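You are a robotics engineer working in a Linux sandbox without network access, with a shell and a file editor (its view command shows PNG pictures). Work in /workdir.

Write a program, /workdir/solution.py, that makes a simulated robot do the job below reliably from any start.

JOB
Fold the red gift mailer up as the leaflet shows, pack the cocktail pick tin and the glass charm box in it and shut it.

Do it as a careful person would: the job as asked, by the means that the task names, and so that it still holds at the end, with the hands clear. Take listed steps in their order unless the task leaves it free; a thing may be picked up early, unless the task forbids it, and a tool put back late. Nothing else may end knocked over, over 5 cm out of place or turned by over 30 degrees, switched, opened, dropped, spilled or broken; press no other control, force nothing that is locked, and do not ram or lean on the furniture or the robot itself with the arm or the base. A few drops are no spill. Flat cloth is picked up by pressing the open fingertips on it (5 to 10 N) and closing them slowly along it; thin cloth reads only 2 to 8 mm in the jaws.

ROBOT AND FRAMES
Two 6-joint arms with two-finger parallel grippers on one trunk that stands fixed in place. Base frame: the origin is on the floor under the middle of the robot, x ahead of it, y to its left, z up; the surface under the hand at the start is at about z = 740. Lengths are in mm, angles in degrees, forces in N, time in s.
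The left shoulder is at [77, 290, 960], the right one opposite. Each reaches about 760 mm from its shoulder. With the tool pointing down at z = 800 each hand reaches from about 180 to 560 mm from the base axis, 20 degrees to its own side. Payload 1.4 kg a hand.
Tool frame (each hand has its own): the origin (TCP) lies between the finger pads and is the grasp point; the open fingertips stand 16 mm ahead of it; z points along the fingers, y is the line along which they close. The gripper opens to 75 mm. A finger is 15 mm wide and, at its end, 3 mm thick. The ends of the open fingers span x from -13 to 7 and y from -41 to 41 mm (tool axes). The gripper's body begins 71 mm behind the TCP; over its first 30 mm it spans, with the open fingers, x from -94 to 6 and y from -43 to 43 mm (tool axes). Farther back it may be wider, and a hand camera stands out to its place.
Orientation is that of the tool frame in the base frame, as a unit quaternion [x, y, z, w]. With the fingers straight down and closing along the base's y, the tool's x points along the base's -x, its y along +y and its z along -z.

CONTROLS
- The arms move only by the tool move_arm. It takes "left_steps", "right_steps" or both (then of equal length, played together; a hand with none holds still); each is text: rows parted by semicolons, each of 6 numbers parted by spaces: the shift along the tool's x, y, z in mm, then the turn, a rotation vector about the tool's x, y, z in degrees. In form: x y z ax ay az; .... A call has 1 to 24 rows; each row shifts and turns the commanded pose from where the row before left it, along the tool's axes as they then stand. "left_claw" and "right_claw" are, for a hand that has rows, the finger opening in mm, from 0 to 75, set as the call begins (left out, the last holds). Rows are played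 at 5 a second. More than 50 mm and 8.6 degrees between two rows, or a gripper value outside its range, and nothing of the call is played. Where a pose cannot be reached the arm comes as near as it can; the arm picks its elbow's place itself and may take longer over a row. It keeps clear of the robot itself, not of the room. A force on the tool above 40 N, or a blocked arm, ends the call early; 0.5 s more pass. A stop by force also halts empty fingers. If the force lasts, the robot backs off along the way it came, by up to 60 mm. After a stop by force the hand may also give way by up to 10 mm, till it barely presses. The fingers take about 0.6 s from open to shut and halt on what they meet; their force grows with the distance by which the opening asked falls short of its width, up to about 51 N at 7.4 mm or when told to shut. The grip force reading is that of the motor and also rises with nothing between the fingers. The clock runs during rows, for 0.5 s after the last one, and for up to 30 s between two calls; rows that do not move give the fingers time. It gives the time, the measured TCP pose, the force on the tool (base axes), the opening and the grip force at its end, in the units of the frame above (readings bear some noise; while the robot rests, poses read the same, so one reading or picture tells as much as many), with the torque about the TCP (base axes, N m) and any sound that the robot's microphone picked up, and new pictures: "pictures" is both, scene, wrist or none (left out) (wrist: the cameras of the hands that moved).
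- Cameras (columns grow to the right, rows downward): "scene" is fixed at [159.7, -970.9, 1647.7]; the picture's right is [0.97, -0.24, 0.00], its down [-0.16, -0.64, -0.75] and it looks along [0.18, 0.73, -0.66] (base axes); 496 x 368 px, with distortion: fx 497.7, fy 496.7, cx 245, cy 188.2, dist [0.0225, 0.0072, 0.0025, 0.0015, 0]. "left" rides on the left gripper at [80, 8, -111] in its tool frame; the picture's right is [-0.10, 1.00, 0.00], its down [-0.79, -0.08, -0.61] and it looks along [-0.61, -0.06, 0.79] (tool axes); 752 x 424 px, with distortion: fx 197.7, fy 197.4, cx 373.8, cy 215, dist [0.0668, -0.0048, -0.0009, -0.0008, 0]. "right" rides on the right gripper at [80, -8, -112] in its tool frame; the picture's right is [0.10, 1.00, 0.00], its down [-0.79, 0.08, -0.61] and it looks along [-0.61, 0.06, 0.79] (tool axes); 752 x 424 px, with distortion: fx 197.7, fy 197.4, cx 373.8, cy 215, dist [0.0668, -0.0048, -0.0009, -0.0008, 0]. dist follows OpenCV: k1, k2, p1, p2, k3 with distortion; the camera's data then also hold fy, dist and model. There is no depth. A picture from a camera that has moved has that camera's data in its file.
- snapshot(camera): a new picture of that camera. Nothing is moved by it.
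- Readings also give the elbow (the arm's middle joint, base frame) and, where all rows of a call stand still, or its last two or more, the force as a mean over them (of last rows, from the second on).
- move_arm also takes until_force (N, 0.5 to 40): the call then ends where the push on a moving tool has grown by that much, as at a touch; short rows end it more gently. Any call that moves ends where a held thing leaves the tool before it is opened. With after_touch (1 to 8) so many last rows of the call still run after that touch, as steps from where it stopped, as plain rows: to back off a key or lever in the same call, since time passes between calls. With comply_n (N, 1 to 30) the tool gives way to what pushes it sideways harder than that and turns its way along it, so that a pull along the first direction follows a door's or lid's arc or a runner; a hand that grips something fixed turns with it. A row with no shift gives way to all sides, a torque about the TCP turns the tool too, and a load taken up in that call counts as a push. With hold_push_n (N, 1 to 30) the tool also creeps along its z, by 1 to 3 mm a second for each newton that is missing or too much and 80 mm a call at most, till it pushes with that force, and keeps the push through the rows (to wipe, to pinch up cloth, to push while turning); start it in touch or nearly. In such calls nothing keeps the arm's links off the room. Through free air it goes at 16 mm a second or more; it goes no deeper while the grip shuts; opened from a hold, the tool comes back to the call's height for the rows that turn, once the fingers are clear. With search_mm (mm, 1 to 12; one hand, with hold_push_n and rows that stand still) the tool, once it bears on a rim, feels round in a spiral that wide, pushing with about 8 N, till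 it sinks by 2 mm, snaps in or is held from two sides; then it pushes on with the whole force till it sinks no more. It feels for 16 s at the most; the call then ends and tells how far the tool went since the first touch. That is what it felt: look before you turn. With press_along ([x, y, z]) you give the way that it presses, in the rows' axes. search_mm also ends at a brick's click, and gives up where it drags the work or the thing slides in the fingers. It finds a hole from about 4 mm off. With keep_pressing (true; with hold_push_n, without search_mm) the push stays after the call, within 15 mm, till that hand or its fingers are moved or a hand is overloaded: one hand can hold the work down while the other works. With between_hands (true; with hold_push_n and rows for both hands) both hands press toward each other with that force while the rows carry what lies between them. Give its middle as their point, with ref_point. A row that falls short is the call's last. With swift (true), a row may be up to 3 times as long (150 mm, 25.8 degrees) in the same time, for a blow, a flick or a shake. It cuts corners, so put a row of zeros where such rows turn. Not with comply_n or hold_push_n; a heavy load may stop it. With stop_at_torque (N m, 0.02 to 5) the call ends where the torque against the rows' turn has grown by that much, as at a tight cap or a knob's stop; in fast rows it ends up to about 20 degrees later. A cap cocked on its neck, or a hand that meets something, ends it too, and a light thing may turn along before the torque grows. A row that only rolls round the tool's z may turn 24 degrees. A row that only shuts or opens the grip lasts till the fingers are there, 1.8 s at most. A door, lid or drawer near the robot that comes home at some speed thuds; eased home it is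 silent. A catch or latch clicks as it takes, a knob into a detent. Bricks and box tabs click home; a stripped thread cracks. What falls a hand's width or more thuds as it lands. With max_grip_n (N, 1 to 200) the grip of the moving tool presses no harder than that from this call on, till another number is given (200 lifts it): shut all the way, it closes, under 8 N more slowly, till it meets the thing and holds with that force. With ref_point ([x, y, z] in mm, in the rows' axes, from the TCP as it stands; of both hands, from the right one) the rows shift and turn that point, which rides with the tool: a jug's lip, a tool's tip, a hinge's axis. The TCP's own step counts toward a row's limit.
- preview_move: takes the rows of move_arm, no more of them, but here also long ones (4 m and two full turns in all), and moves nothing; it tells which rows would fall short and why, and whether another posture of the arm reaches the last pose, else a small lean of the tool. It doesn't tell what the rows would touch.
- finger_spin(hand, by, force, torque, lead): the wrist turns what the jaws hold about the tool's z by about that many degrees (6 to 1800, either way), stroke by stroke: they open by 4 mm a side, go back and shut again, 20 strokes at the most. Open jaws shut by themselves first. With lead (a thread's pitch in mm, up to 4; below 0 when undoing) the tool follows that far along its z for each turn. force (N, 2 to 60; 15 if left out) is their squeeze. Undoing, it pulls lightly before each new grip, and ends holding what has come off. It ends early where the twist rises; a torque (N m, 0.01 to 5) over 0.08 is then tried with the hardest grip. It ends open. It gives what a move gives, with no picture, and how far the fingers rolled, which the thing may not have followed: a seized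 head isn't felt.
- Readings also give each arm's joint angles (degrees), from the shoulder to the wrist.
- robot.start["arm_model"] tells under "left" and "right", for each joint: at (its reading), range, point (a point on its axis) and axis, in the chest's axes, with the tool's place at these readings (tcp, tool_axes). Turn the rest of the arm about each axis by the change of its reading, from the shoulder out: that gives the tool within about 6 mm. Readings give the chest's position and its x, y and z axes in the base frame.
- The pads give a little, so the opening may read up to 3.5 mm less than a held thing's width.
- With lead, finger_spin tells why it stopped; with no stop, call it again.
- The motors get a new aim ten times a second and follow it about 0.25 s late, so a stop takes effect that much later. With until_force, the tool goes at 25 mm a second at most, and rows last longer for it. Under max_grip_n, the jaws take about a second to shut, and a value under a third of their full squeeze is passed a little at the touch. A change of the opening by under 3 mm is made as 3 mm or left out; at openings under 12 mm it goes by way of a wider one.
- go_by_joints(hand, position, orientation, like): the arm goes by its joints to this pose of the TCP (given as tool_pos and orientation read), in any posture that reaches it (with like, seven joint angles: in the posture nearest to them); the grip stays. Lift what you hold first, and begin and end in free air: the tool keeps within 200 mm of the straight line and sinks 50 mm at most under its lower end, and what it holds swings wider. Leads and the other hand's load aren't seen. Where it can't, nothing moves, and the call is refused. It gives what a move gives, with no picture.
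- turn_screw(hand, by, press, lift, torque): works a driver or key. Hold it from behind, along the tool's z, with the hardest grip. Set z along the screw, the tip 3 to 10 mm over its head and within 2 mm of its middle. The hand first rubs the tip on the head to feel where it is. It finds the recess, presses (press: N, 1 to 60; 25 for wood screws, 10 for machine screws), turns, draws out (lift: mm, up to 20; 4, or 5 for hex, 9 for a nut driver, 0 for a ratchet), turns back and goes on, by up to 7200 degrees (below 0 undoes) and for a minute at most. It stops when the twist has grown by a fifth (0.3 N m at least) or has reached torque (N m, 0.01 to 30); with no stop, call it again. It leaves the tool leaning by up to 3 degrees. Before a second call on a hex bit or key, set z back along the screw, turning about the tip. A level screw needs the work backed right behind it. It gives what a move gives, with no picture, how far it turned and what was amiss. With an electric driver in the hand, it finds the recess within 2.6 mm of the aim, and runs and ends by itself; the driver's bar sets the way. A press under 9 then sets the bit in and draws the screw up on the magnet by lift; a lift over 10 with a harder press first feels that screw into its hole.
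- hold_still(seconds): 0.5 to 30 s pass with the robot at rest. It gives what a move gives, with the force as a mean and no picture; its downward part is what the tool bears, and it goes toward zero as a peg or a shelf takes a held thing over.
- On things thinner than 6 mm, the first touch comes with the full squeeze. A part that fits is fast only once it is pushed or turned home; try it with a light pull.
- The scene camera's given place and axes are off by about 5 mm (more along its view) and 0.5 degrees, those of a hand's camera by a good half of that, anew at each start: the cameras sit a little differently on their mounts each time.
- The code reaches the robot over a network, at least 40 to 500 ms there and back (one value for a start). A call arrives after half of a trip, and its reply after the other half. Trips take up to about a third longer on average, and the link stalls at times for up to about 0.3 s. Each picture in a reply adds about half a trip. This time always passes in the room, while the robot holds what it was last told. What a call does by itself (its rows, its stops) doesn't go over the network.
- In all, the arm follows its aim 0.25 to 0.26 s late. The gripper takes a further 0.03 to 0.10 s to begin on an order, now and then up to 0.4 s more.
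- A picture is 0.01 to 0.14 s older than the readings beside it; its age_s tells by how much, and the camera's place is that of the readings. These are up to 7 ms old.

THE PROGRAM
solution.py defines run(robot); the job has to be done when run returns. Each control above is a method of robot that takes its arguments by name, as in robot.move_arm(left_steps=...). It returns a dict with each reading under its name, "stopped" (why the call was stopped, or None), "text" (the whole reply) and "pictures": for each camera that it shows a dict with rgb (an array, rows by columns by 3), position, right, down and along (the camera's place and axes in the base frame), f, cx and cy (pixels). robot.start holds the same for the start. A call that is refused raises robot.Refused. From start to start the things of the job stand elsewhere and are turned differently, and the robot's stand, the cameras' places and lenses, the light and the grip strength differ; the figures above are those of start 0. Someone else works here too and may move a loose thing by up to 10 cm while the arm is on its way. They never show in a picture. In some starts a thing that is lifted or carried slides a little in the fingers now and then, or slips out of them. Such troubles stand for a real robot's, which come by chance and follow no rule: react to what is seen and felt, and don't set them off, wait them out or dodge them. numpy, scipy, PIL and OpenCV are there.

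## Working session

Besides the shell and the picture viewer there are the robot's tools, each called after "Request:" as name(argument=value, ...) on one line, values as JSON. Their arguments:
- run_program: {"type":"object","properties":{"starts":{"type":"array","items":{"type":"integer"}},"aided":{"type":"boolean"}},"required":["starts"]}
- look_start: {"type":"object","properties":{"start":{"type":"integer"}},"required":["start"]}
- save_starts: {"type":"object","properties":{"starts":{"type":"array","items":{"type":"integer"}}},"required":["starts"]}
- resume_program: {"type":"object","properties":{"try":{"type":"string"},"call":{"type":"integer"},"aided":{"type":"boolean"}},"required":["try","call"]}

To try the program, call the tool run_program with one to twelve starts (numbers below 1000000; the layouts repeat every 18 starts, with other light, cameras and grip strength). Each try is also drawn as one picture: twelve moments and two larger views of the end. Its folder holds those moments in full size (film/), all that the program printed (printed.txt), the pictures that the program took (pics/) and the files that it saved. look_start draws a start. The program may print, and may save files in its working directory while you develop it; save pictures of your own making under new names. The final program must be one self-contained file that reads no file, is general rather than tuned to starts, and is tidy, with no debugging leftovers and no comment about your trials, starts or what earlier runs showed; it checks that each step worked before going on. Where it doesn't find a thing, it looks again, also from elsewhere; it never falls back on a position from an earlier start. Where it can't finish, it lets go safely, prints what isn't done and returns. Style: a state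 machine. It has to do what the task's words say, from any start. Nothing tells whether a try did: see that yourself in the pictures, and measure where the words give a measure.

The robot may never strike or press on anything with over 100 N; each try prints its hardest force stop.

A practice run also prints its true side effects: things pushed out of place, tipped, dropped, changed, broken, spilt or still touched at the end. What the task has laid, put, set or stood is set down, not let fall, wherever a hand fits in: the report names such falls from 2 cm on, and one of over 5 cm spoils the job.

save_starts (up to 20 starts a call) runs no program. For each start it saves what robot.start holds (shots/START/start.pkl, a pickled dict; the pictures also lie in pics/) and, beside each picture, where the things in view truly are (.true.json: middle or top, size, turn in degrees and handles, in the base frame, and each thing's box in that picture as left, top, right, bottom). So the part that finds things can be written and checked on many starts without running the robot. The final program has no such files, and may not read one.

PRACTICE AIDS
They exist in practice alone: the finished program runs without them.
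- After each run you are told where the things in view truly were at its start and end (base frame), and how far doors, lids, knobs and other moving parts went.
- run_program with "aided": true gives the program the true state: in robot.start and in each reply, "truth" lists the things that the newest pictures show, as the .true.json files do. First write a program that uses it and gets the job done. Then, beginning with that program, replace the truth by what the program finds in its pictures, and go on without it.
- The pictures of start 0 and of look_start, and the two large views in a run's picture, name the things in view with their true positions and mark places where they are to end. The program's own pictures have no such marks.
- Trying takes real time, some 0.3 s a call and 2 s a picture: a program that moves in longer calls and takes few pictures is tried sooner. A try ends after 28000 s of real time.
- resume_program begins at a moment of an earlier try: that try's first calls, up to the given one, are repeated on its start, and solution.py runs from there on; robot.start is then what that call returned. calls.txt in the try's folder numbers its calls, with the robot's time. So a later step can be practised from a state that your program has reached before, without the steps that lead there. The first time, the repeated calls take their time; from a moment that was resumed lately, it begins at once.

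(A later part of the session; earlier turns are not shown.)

```bash
cd /workdir; ls; cat lib1.py
```

```text
avg.npy
cam.py
col0.py
col1.py
col2.py
colS.pkl
colx.npy
crop.py
dry.py
e1.py
e10.py
e11.py
e12.py
e13.py
e14.py
e15.py
e16.py
e17.py
e18.py
e19.py
e2.py
e20.py
e21.py
e22.py
e23.py
e24.py
e25.py
e3.py
e4.py
e5.py
e6.py
e7.py
e8.py
e9.py
fit0.py
fit1.py
fits.pkl
geo0.py
kin.py
lastpics.py
lay.pkl
lib0.py
lib1.py
model.py
mont.py
o.sh
out.txt
pics
plan.py
runs
shots
solution.py
st.py
start0
t1.py
t10.py
t11.py
t12.py
t2.py
t3.py
t4.py
t5.py
t6.py
t7.py
t8.py
t9.py
v
import numpy as np, cv2, pickle, time, json
from scipy.spatial.transform import Rotation as Rot
from scipy.ndimage import map_coordinates, gaussian_filter
np.set_printoptions(precision=1, suppress=True, linewidth=220)
SIDES=('left','right'); J6=[0,1,3,4,5,6]; A=lambda *x: np.array(x,float)
def rv(v):
    v=np.radians(np.asarray(v,float)); t=np.sqrt(v@v)
    if t<1e-12: return np.eye(3)
    a=v/t; K=np.array([[0,-a[2],a[1]],[a[2],0,-a[0]],[-a[1],a[0],0]]); return np.eye(3)+np.sin(t)*K+(1-np.cos(t))*K@K
def lg(R): return np.degrees(cv2.Rodrigues(R)[0].ravel())
def unit(v): v=np.array(v,float); return v/np.linalg.norm(v)
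def frame(z,x):
    z=unit(z); x=unit(np.array(x,float)-np.dot(x,z)*z); return np.column_stack([x,np.cross(z,x),z])
DOWN=frame([0,0,-1],[-1,0,0]); TIP=A(0,0,16)
KP=A(80,80,80,10,10,10); FLEX=A(.05,.03,.08,.55,.3,.3); FR=A(.4,.8,.6,.45,.45,.35)
class Arm:
    def __init__(s,m,chest):
        s.at=np.array(m['at'])[J6]; s.P=np.array(m['point'])[J6]+chest; s.A=np.array(m['axis'])[J6]; s.A/=np.linalg.norm(s.A,axis=1)[:,None]
        s.tcp=np.array(m['tcp'])+chest; s.R=Rot.from_matrix(np.array(m['tool_axes']).T).as_matrix(); s.rng=np.array(m['range'])[J6]
    def fk(s,q,full=False):
        R=np.eye(3); t=np.zeros(3); P=[];Ax=[]
        for i in range(6):
            P.append(R@s.P[i]+t); Ax.append(R@s.A[i])
            Q=rv(s.A[i]*(q[i]-s.at[i])); t=t+R@(s.P[i]-Q@s.P[i]); R=R@Q
        return (R@s.tcp+t,R@s.R)+((np.array(P),np.array(Ax)) if full else ())
    def jac(s,q):
        p,R,P,Ax=s.fk(q,True); return p,R,np.vstack([np.cross(Ax,p-P).T*np.pi/180,Ax.T])
    def ik(s,p,R,q):
        q=np.array(q,float); W=A(1,1,1,3,3,3)
        for it in range(40):
            p0,R0,J=s.jac(q); e=np.r_[p-p0,lg(R@R0.T)]*W
            if e@e<1e-4: break
            J=J*W[:,None]; d=np.linalg.solve(J.T@J+1e-3*np.eye(6),J.T@e); q+=d*min(1,25/abs(d).max())
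        return q,np.sqrt(e@e)
    def margin(s,q): return np.minimum(q-s.rng[:,0],s.rng[:,1]-q)
    def sag(s,q):
        p,R,P,Ax=s.fk(q,True)
        ms=[(1,1.2,(P[1]+P[2])/2),(2,1.0,(P[2]+P[3])/2),(3,0.45,P[4]),(4,0.4,P[5]),(5,0.7,P[5]+R[:,2]*40)]
        return np.array([sum(m*((c[0]-P[i,0])*Ax[i,1]-(c[1]-P[i,1])*Ax[i,0]) for j,m,c in ms if j>=i) for i in range(6)])*9.81e-3*A(0,.03,.08,.55,.3,0)
def camRt(p): return np.column_stack([p['right'],p['down'],p['along']]),np.array(p['position'],float)
def proj(p,X,Rt):
    X=(np.asarray(X,float)-Rt[1])@Rt[0]; z=np.maximum(X[...,2],1)
    x=X[...,0]/z; y=X[...,1]/z; k1,k2,p1,p2,k3=p['dist']; r2=np.minimum(x*x+y*y,9)
    g=1+k1*r2+k2*r2**2+k3*r2**3
    return np.stack([p['f']*(x*g+2*p1*x*y+p2*(r2+2*x*x))+p['cx'],p['fy']*(y*g+p1*(r2+2*y*y)+2*p2*x*y)+p['cy']],-1)
HALF=[(0,-109.5),(5,-110.8),(8.7,-114.5),(10,-119.5),(90,-119.5),(90,-117),(115,-116),(141,-102),(141,-59),(141,-56.5),(156.3,-56.5),(156.3,-53),(163,-52.5),(223,-50),
 (223,50),(163,52.5),(156.3,53),(156.3,56.5),(141,56.5),(141,59),(141,101),(116,115),(90,117),(90,119.5),(82.3,119.5),(100,125.5),(118,141),(134.5,166),(134.5,201),(82.3,219),(82.3,228),(77,228),(77,262),(74,273),(66,280),(55,283),(0,283)]
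def samples(half,step=4):
    P=np.array(half,float); P=np.vstack([P,(P*[-1,1])[::-1][1:-1]]); pts=[];nr=[]
    for i in range(len(P)):
        a,b=P[i],P[(i+1)%len(P)]; L=np.linalg.norm(b-a)
        if L<9: continue
        k=int((L-4)//step)+1; d=(b-a)/L
        for t in np.linspace(3,L-3,k): pts.append([*(a+t*d),2.5]); nr.append([d[1],-d[0],0])
    return np.array(pts),np.array(nr)
BX,BN=samples(HALF)
def edges(p,X,N,Rt,rng,ch):
    q=proj(p,X,Rt); n=proj(p,X+0.5*N,Rt)-q
    T=np.cross(N,[0,0,1.]); t=proj(p,X+0.5*T,Rt)-q; t/=np.linalg.norm(t,axis=1)[:,None]+1e-9
    m=np.stack([t[:,1],-t[:,0]],1); m*=np.sign((m*n).sum(1))[:,None]
    s=np.arange(-rng-3,rng+3.01,0.5); g=q[:,None]+s[None,:,None]*m[:,None]; H,W=ch[0].shape; Xc=(X-Rt[1])@Rt[0]
    ok=(g[...,0].min(1)>1)&(g[...,0].max(1)<W-2)&(g[...,1].min(1)>1)&(g[...,1].max(1)<H-2)&(Xc[:,2]>0.3*np.linalg.norm(Xc,axis=1))
    r,G=[map_coordinates(c,[g[...,1],g[...,0]],order=1,mode='nearest') for c in ch]
    d=r[:,:-4]-r[:,4:]; d=d[:,4:-4]; k=d.argmax(1); i=np.arange(len(k))
    kk=np.clip(k,1,d.shape[1]-2); a,b,c=d[i,kk-1],d[i,kk],d[i,kk+1]
    off=s[kk+6]+0.5*np.clip(0.5*(a-c)/np.minimum(a-2*b+c,-1e-6),-1,1)
    ok&=(k==kk)&(r[i,kk+1]>0.42)&(r[i,kk+11]<0.36)&(G[i,kk+11]>0.9*G[i,kk+1])&(b>0.08)
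    return ok,q+off[:,None]*m,m
def chans(p):
    f=gaussian_filter(p['rgb'].astype(np.float32),(0.7,0.7,0)); return (f[...,0]-f[...,1])/(f[...,0]+10),f[...,1]
def fitcam(p,X,N,Rt,rngs=(20,12,7,4,3,3)):
    R,t=Rt; ch=chans(p)
    for rng in rngs:
        ok,e,m=edges(p,X,N,(R,t),rng,ch)
        if ok.sum()<20: return None
        for it in range(3):
            def res(x): return ((proj(p,X[ok],(rv(x[3:])@R,t+x[:3]))-e[ok])*m[ok]).sum(1)
            r0=res(np.zeros(6)); J=np.stack([(res(np.eye(6)[k]*0.01)-r0)/0.01 for k in range(6)],1)
            w=1/(1+(r0/(0.2*rng))**2); Hs=J.T@(w[:,None]*J); x=-np.linalg.solve(Hs+0.01*np.eye(6),J.T@(w*r0))
            R=rv(x[3:])@R; t=t+x[:3]
    return (R,t),ok,r0,Hs
class Bot:
    def __init__(s,robot):
        s.r=robot; s.last=robot.start; s.log=[robot.start]; s.out=open('out.txt','w'); s.n=0
        s.arm={h:Arm(robot.start['arm_model'][h],A(0,0,960)) for h in SIDES} if 'arm_model' in robot.start else None
        s.cmd={h:s.meas(h) for h in SIDES}
        s.cal={h:np.zeros(12) for h in SIDES}; s.obs={h:[] for h in SIDES}; s.loc={h:np.zeros(3) for h in SIDES}
        s.aim={}; s.qaim={}; s.tau={h:np.zeros(6) for h in SIDES}; s.Fi={h:np.zeros(3) for h in SIDES}; s.ff=1; s.fr={h:np.zeros(6) for h in SIDES}; s.bias={h:np.zeros(6) for h in SIDES}; s.T={}; s.note(robot.start)
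    def dump(s,name):
        pickle.dump({k:getattr(s,k) for k in ('tau','arm','cmd','cal','obs','loc','T','M','n','aim','qaim','fr','bias','Fi')}|{'arm':{h:vars(a) for h,a in s.arm.items()}},open(name+'.pkl','wb'))
    def load(s,path):
        d=pickle.load(open(path,'rb')); s.__dict__.update(d); s.arm={}
        for h in SIDES: s.arm[h]=Arm.__new__(Arm); s.arm[h].__dict__.update(d['arm'][h])
    def p(s,*a): print(*a,file=s.out,flush=True)
    def note(s,r):
        for t in r.get('truth',[]): s.T[t['name'].replace('red gift mailer ','')]=dict(t,n=s.n)
    def call(s,name,**kw):
        r=getattr(s.r,name)(**kw); s.log.append(r); s.n+=1; s.note(r)
        if 'left_tool_pos' in r: s.last=r
        return r
    def truth_pose(s):
        m=s.T['red gift mailer']; s.M=(A(*m['centre'][:2],740),rv([0,0,m['yaw']]))
    def W(s,*u): return s.M[0]+s.M[1]@A(*u)
    def meas(s,h,r=None):
        r=r or s.last; return np.array(r[h+'_tool_pos'],float),Rot.from_quat(r[h+'_orientation']).as_matrix()
    def q(s,h,r=None): return np.array((r or s.last)[h+'_joint angles'])[J6]
    def true(s,h,r=None):
        a=s.arm[h]; p,R=s.meas(h,r); q,_=a.ik(p,R,s.q(h,r)); p,R=a.fk(q+s.cal[h][:6]+a.sag(q)-(s.tau[h]*FLEX if r is None else 0)); return p+s.loc[h],R
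    def tip(s,h,y=0):
        p,R=s.true(h); return s.M[1].T@(p+R@(TIP+[0,y,0])-s.M[0])
    def toread(s,h,p,R,q):
        a=s.arm[h]; qt,e=a.ik(p-s.loc[h],R,q+s.cal[h][:6]); q=qt-s.cal[h][:6]-a.sag(qt); return *a.fk(q),q,e
    def camera(s,h,pic,r=None):
        p0,R0=s.meas(h,r); C,c=camRt(pic); p,R=s.true(h,r); m=s.cal[h][6:]
        return R@rv(m[3:])@R0.T@C, p+R@(R0.T@(c-p0)+m[:3])
    def calib(s,h,pic,X=None,N=None):
        X=BX if X is None else X; N=BN if N is None else N
        f=fitcam(pic,X@s.M[1].T+s.M[0],N@s.M[1].T,s.camera(h,pic))
        if f is None or np.median(abs(f[2]))>.5: s.p('calib failed'); return
        s.obs[h].append((f[0],f[3],{k:pic[k] for k in pic if k!='rgb'},{k:v for k,v in s.last.items() if k.startswith(h)}))
        sig=A(2,2,2,3.5,2,3,.7,.7,1.5,.3,.3,.3)
        def res(x):
            s.cal[h]=x; o=[x/sig]
            for (C,c),H,p,r in s.obs[h]:
                C1,c1=s.camera(h,p,r); e=np.r_[c1-c,lg(C1@C.T)]
                Cv=np.linalg.inv(H)*1.+np.diag(A(1,1,1,.2,.2,.2)**2); o.append(np.linalg.solve(np.linalg.cholesky(Cv),e))
            return np.concatenate(o)
        x=s.cal[h].copy()
        for it in range(2):
            r0=res(x); J=np.stack([(res(x+np.eye(12)[k]*.05)-r0)/.05 for k in range(12)],1); x=x-np.linalg.lstsq(J,r0,rcond=None)[0]
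        r0=res(x); s.p('calib',h,f[1].sum(),x,r0[-6:])
    def rows(s,h,way,lin,ang):
        a=s.arm[h]; cp,cR=s.cmd[h]; out=[]
        if s.aim.get(h) is None:
            p,R=s.true(h); s.aim[h]=(p+R@TIP,R,np.zeros(3))
        p,R,F=s.aim[h]; q=s.q(h); qp=s.toread(h,p-R@TIP,R,q)[2]
        for w_ in way:
            p1,R1=w_[:2]; F1=w_[2] if len(w_)>2 else np.zeros(3)
            w=lg(R.T@R1); k=max(1,int(np.ceil(max(np.linalg.norm(p1-p)/lin,np.linalg.norm(w)/ang,np.linalg.norm(F1-F)/2.5)-.05)))
            for i in range(1,k+1):
                Ri=R@rv(w*i/k); pi=p+(p1-p)*i/k; _,_,q,e=s.toread(h,pi-Ri@TIP,Ri,q)
                t,Q,P,Ax=a.fk(q,True)
                tau=np.cross(Ax,t+Q@TIP-P)@(F+(F1-F)*i/k)/1000
                t1,Q1=a.fk(q+np.degrees(tau/KP)); sc=min(1,118/(np.linalg.norm(t1-t)+1e-6),22.5/(np.linalg.norm(lg(Q.T@Q1))+1e-6)); tau=tau*sc
                s.fr[h]=np.clip(s.fr[h]+(q-qp)*2,-FR,FR); qp=q
                s.tau[h]=tau; qc=q+np.degrees(tau/KP)+tau*FLEX+s.fr[h]*s.ff+s.bias[h]; np_,nR=a.fk(qc)
                if e>.5 or a.margin(qc).min()<5: s.p('  LIMIT',h,qc,round(e,1))
                d=np.r_[cR.T@(np_-cp),lg(cR.T@nR)]; m=int(np.ceil(max(np.linalg.norm(d[:3])/49,np.linalg.norm(d[3:])/8.5,.1)))
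                for _ in range(m):
                    out.append(np.r_[cR.T@(np_-cp)/(m-_),d[3:]/m]); cp=cp+cR@out[-1][:3]; cR=cR@rv(d[3:]/m)
            p,R,F=p1,R1,F1
        s.aim[h]=(p,R,F); s.qaim[h]=q
        return out
    def P(s,u,R,F=(0,0,0),y=0):
        return (s.M[0]+s.M[1]@(np.array(u,float)-R[:,1]*y),s.M[1]@R,s.M[1]@np.array(F,float))
    def go(s,left=None,right=None,lin=35,ang=7.5,still=0,**kw):
        rows={h:s.rows(h,w if isinstance(w,list) else [w],lin,ang) for h,w in (('left',left),('right',right)) if w is not None}
        n=max(len(r) for r in rows.values())+still
        for h in rows: rows[h]+= [np.zeros(6)]*(n-len(rows[h]))
        pics=kw.pop('pictures',None)
        for i in range(0,n,24):
            a={h+'_steps':';'.join(' '.join('%.3f'%x for x in r) for r in rows[h][i:i+24]) for h in rows}
            if pics and i+24>=n: a['pictures']=pics
            s.call('move_arm',**a,**kw)
            for h in rows:
                p,R=s.cmd[h]
                for r in rows[h][i:i+24]: p=p+R@r[:3]; R=R@rv(r[3:])
                s.cmd[h]=(p,R)
            ex=[l for l in s.last['text'].split('\n') if not any(l.startswith(k) for k in ('clock','left_','right_','chest','left joints allow','right joints allow'))]
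            if ex: s.p('   >>',ex)
            if s.last['stopped'] or any('out of reach' in l for l in ex):
                for h in rows: s.cmd[h]=s.meas(h); s.aim[h]=None
                raise Halt
            s.last['cmd']=dict(s.cmd); s.last['fr']=dict(s.fr); s.last['aim']=dict(s.aim)
        return s.last
    def settle(s,h,u,R,n=2,tol=1,y=0,**kw):
        s.go(**{h:s.P(u,R,y=y)},**kw)
        for i in range(n):
            if np.linalg.norm(u-s.tip(h,y))<tol: break
            q=s.arm[h].ik(*s.meas(h),s.q(h))[0]; s.bias[h]=s.bias[h]+(s.qaim[h]-q)*.8; s.go(**{h:s.P(u,R,y=y)})
    def force(s,h):
        a=s.arm[h]; q=a.ik(*s.meas(h),s.q(h))[0]; qc=a.ik(*s.cmd[h],q)[0]; t,Q,P,Ax=a.fk(q,True)
        J=np.cross(Ax,t+Q@TIP-P)/1000/KP[:,None]; w=1/FR
        return s.M[1].T@np.linalg.lstsq(J*w[:,None],np.radians(qc-q-s.bias[h])*w,rcond=None)[0]
    def ang(s):
        return ' '.join(''.join(w[0] for w in k.split())+'=%d'%t['now'] for k,t in sorted(s.T.items()) if 'now' in t and t['n']==s.n and abs(t['now'])>.5)
    def show(s,tag='',hs=SIDES,y=0):
        o=f"{s.n} {tag}"
        for h in hs:
            p,R=s.true(h); Q=s.M[1].T
            o+=f" | {h[0]} {s.tip(h,y)}"+(f" e{Q@(p+R@TIP-s.aim[h][0])}" if s.aim.get(h) else '')+f" F{s.force(h)}"
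        m=s.T['red gift mailer']; d=s.M[1].T@(m['centre']-s.M[0])
        s.p(o,'|',s.ang(),'M(%d %d %d %d %d)'%(*d.round(),m['yaw'],m['tilt']) if m['n']==s.n else '')
    def snap(s,c): return s.call('snapshot',camera=c)['pictures'][c]
    def save(s): pickle.dump(s.log,open('log.pkl','wb'))
def tool(az,tilt,xaz):
    """Fingers point down, leaning so that they aim toward azimuth az by tilt; tool x (camera side) toward azimuth xaz."""
    a=np.radians(az); return rv(A(np.sin(a),-np.cos(a),0)*tilt)@frame([0,0,-1],[np.cos(np.radians(xaz)),np.sin(np.radians(xaz)),0])
PARK={'left':(A(330,330,900),DOWN),'right':(A(330,-330,900),DOWN)}
def prologue(b):
    b.truth_pose(); b.go(**PARK,left_claw=0,right_claw=0,pictures='scene')
    for h,sg in (('left',-1),('right',1)):
        for u,R in (([sg*60,40,100],tool(90,10,-90+sg*20)),([sg*20,60,70],tool(90+sg*80,25,-90+sg*80)),([sg*10,20,80],tool(90-sg*40,15,-90-sg*30)),([sg*60,0,60],tool(90,30,-90))):
            b.go(**{h:b.P(u,R)},pictures='wrist',still=1); b.calib(h,b.last['pictures'][h])
        b.go(**{h:PARK[h]})
def cs(a): return np.cos(np.radians(a)),np.sin(np.radians(a))
def scoop(b,h,edge,az,r0,xaz,steps,t0=10,F=5,y0=16,tag='scoop'):
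    """edge: point on the free edge; az: way to the hinge; steps: (angle, radius, push, tilt)"""
    d=A(*cs(az),0); E=A(*edge,0); Z=A(0,0,1); R=tool(az,t0,xaz); y=-y0*np.sign(R[:,1]@d)
    b.go(**{h:b.P(E-10*d+20*Z,R,y=y),h+'_claw':30})
    b.settle(h,E-9*d+8*Z,R,y=y,n=1)
    b.go(**{h:b.P(E-8*d,R,-3*Z,y)},lin=3,still=1); z0=b.tip(h,y)[2]
    b.go(**{h:[b.P(E-7*d+z0*Z,R,-1.5*Z,y),b.P(E+z0*Z,R,F*d-1.5*Z,y)]},lin=3); b.show(tag+' push',[h],y)
    E=E+d*((b.tip(h,y)-E)@d)+z0*Z
    way=[]
    for a,r,f,t in steps:
        c,s=cs(a); e=-d*c+Z*s; way.append(b.P(E+r0*d+r*e,tool(az,t,xaz),-f*e,y))
    b.go(**{h:way},lin=6); b.show(tag+' lift',[h],y)
    return y
class W:
    """Waypoint: fingertip u, tool R, set force F, finger offset y, constrained direction n."""
    def __init__(s,u,R,F=(0,0,0),y=0,n=None): s.u=np.array(u,float); s.R=R; s.F=np.array(F,float); s.y=y; s.n=None if n is None else unit(n)
def stiff(b,h):
    t,Q,P,Ax=b.arm[h].fk(b.q(h),True); J=np.cross(Ax,t+Q@TIP-P)@b.M[1]/1000
    return np.linalg.inv(J.T@(J/KP[:,None]))/1000
def track(b,left=None,right=None,cap=8,gain=.8,keep=False,tag=None,lin=12,hold=None,**kw):
    ways={h:(w if isinstance(w,list) else [w]) for h,w in (('left',left),('right',right)) if w is not None}
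    if not hasattr(b,'Fi'): b.Fi={h:np.zeros(3) for h in SIDES}
    for h in ways:
        if not keep and h!=hold: b.Fi[h]=np.zeros(3)
    for i in range(max(len(w) for w in ways.values())):
        cur={h:w[min(i,len(w)-1)] for h,w in ways.items()}; a={}
        for h,w in cur.items():
            u=w.u
            if w.n is not None: u=u+w.n*((b.tip(h,w.y)-u)@w.n if getattr(w,'float',False) else 0); b.Fi[h]-=w.n*(b.Fi[h]@w.n)
            a[h]=b.P(u,w.R,w.F+b.Fi[h],w.y)
        b.go(**a,lin=lin,**kw)
        for h,w in cur.items():
            e=w.u-b.tip(h,w.y); Pn=np.eye(3) if w.n is None else np.eye(3)-np.outer(w.n,w.n)
            F=b.Fi[h]+gain*Pn@stiff(b,h)@Pn@e; b.Fi[h]=F*min(1,cap/(np.linalg.norm(F)+1e-9))
        if tag is not None: b.p(b.n,tag,*[f'{h[0]} {b.tip(h,w.y)} e{b.tip(h,w.y)-w.u} Fi{b.Fi[h]}' for h,w in cur.items()],b.ang(),b.mp())
def _mp(s):
    m=s.T['red gift mailer']; d=s.M[1].T@(m['centre']-s.M[0]); y0=np.degrees(np.arctan2(s.M[1][1,0],s.M[1][0,0]))
    return 'M(%d %d %d y%d t%d)'%(*d.round(),round(m['yaw']-y0),m['tilt']) if m['n']==s.n else ''
Bot.mp=_mp
def tool2(tu,tv,xaz):
    """Fingers aim tu degrees toward +u and tv toward +v."""
    z=unit([np.tan(np.radians(tu)),np.tan(np.radians(tv)),-1]); return tool(np.degrees(np.arctan2(z[1],z[0])),np.degrees(np.arccos(-z[2])),xaz)
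def low(R): return 1+max(-7*R[2,0],6*R[2,0])
def engage(b,h,edge,az,R,F=6,y0=31,tag=None):
    d=A(*cs(az),0); E=A(*edge,0); Z=A(0,0,1); y=-y0*np.sign(R[:,1]@d); z0=low(R)
    b.go(**{h:b.P(E-8*d+20*Z,R,y=y),h+'_claw':2*y0-2})
    b.settle(h,E-7*d+(z0+5)*Z,R,y=y,n=1)
    b.go(**{h:b.P(E-6*d+z0*Z,R,-4*Z,y)},lin=3,still=1); z0=b.tip(h,y)[2]
    for f,fz in ((1,3),(3,3),(F,3),(F,1)):
        b.go(**{h:b.P(E+z0*Z,R,f*d-fz*Z,y)},lin=3)
    if tag: b.show(tag+' push z0=%.1f'%z0,[h],y)
    return y,E+d*((b.tip(h,y)-E)@d)+z0*Z
def guard(f):
    def run(robot):
        b=Bot(robot)
        try: f(b)
        except Halt: b.p('HALT')
        b.dump('s1'); b.save()
    return run
class Halt(Exception): pass
def press(b,h,uv,R,N=18,op=0,z=2.5):
    b.go(**{h:b.P([*uv,20],R),h+'_claw':op})
    b.go(**{h:b.P([*uv,z],R,[0,0,-2])},lin=8)
    u=b.tip(h); b.go(**{h:b.P(u,R,[0,0,-N])}); b.Fi[h]=np.zeros(3)
    return W(b.tip(h),R,[0,0,-N],n=[0,0,1])
def blade(az,under,lean,xaz): return tool(az,under,xaz)@rv([0,-lean,0])
def yo(R,az,op): return -(op/2+1)*np.sign(R[:,1]@A(*cs(az),0))
HAND={1:'right',-1:'left'}; Z=A(0,0,1)
def tr(b,ways,**kw): track(b,ways.get('left'),ways.get('right'),**kw)
def lift(b,*hs,dz=25):
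    for h in hs: b.Fi[h]=np.zeros(3)
    R={h:b.M[1].T@b.aim[h][1] for h in hs}
    b.go(**{h:[b.P(b.tip(h),R[h]),b.P(b.tip(h)+dz*Z,R[h])] for h in hs})
def drag(b,X,Y,yaw,N=9,tag=None):
    Rs={HAND[s]:blade(0,0,22,90-90*s) for s in (1,-1)}; U={HAND[s]:A(140*s,-22,3) for s in (1,-1)}
    b.go(**{h:b.P(U[h]+30*Z,Rs[h]) for h in SIDES},left_claw=0,right_claw=0)
    b.go(**{h:b.P(U[h]+2*Z,Rs[h],-2*Z) for h in SIDES},lin=8)
    b.go(**{h:b.P(b.tip(h),Rs[h],-N*Z) for h in SIDES}); U={h:b.tip(h) for h in SIDES}
    o,Q=b.M; y0=np.degrees(np.arctan2(Q[1,0],Q[0,0])); d=A(X,Y,740)-o; k=int(max(np.linalg.norm(d)/25,abs(yaw-y0)/7))+1
    for h in SIDES: b.Fi[h]=np.zeros(3)
    for t in list(np.arange(1,k+1)/k)+[1]*5:
        b.M=(o+d*t,rv([0,0,y0+(yaw-y0)*t])); e={h:(U[h]-b.tip(h))*[1,1,0] for h in SIDES}
        if t==1 and max(np.linalg.norm(x) for x in e.values())<4: break
        tr(b,{h:W(U[h],Rs[h],-N*Z+.4*N*e[h]/max(4,np.linalg.norm(e[h])),n=Z) for h in SIDES},keep=True,cap=4,tag=tag)
    lift(b,*SIDES); b.truth_pose(); b.p('dragged',b.M[0],b.T['red gift mailer']['yaw'])
def engage(b,h,edge,az,R,F=6,op=60,tag=None):
    d=A(*cs(az),0); E=A(*edge,0); y=yo(R,az,op); z0=low(R)
    b.go(**{h:b.P(E-13*d+20*Z,R,y=y),h+'_claw':op})
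    b.settle(h,E-13*d+(z0+5)*Z,R,y=y,n=1)
    b.go(**{h:b.P(E-13*d+z0*Z,R,-6*Z,y)},lin=3,still=1); t0=b.tip(h,y); z0=t0[2]
    b.go(**{h:[b.P(E-10*d+z0*Z,R,-3*Z,y),b.P(E-3*d+z0*Z,R,2*d-3*Z,y)]+[b.P(E+z0*Z,R,f*d-3*Z,y) for f in np.arange(2,F+.1,.7)]},lin=1.5); t1=b.tip(h,y)
    b.go(**{h:b.P(E+z0*Z,R,F*d-Z,y)},lin=3); t=b.tip(h,y)
    if tag: b.p(b.n,tag,*['(%.1f %.1f)'%((x-E)@d,x[2]) for x in (t0,t1,t)],b.mp())
    return y,E+d*((t-E)@d)+z0*Z
def yaw_of(b): return np.degrees(np.arctan2(b.M[1][1,0],b.M[1][0,0]))
def fold(b,h,C,e0,t0,r,angles,R,F,y,hold=None,f=0,slack=12,tag=None,cap=9,give=(1,1),side=lambda a:0,**kw):
    """Carries the fingertip round the hinge through C; e0, t0: radial and tangent at 0; F(a): push toward the hinge."""
    e0=np.array(e0,float); t0=np.array(t0,float); ax=np.cross(e0,t0); rad=r if callable(r) else (lambda a:r); dr=dx=0
    for a in angles:
        c,s=cs(a); e=e0*c+t0*s; t=t0*c-e0*s; Ra=R(a) if callable(R) else R
        w={h:b.P(C+(rad(a)+dr)*e+dx*ax,Ra,f*t-(F(a) if callable(F) else F)*e+side(a),y)}
        if hold: w[hold[0]]=b.P(hold[1].u,hold[1].R,hold[1].F+b.Fi[hold[0]],hold[1].y)
        b.go(**w,lin=12,**kw); p=b.tip(h,y)-C; an=np.degrees(np.arctan2(p@t0,p@e0)); an=a+(an-a+180)%360-180; rr=np.hypot(p@t0,p@e0)
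        f=np.clip(f+.7*(t@stiff(b,h)@t)*np.radians(a-an)*rr,-2,cap); dr=np.clip(give[0]*(rr-rad(a)),-slack,slack); dx=np.clip(give[1]*(p@ax),-slack,slack)
        if hold:
            g,H=hold; Pn=np.eye(3)-np.outer(H.n,H.n); G=b.Fi[g]+.8*Pn@stiff(b,g)@Pn@(H.u-b.tip(g,H.y)); b.Fi[g]=G*min(1,8/(np.linalg.norm(G)+1e-9))
        if tag: b.p(b.n,tag,'%d: %.0f r%+.1f x%+.1f f%.1f'%(a,an,rr-rad(a),p@ax,f),b.ang(),b.mp())
    return f
def flick(b,h,C,e0,t0,r,angles,R,F,f,y,side=lambda a:0,lin=14,**kw):
    e0=np.array(e0,float); t0=np.array(t0,float); w=[]
    for a in angles:
        c,s=cs(a); e=e0*c+t0*s; t=t0*c-e0*s
        w.append(b.P(C+r*e,R(a) if callable(R) else R,f(a)*t-F(a)*e+side(a),y))
    b.go(**{h:w},lin=lin,**kw); p=b.tip(h,y)-C
    return np.degrees(np.arctan2(p@t0,p@e0)),np.hypot(p@t0,p@e0)-r
def now(b,k): return b.T[k]['now']
def bwang(b):
    m=b.T['red gift mailer']; Q=rv([0,0,m['yaw']]); t=b.T['lid']; p=Q.T@(np.array(t['centre'])-m['centre']); c,s=cs(t['now'])
    return np.degrees(np.arctan2(p[2],p[1]-56.5)-np.arctan2(54.75*s,63+54.75*c))
Bot.exp=lambda s,*a,**k: None
def claw(b,h,op,n=3,**kw):
    b.call('move_arm',**{h+'_steps':';'.join(['0 0 0 0 0 0']*n),h+'_claw':op},**kw)
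    if b.last['stopped']: b.p('claw stopped',b.last['stopped']); b.cmd[h]=b.meas(h)
```

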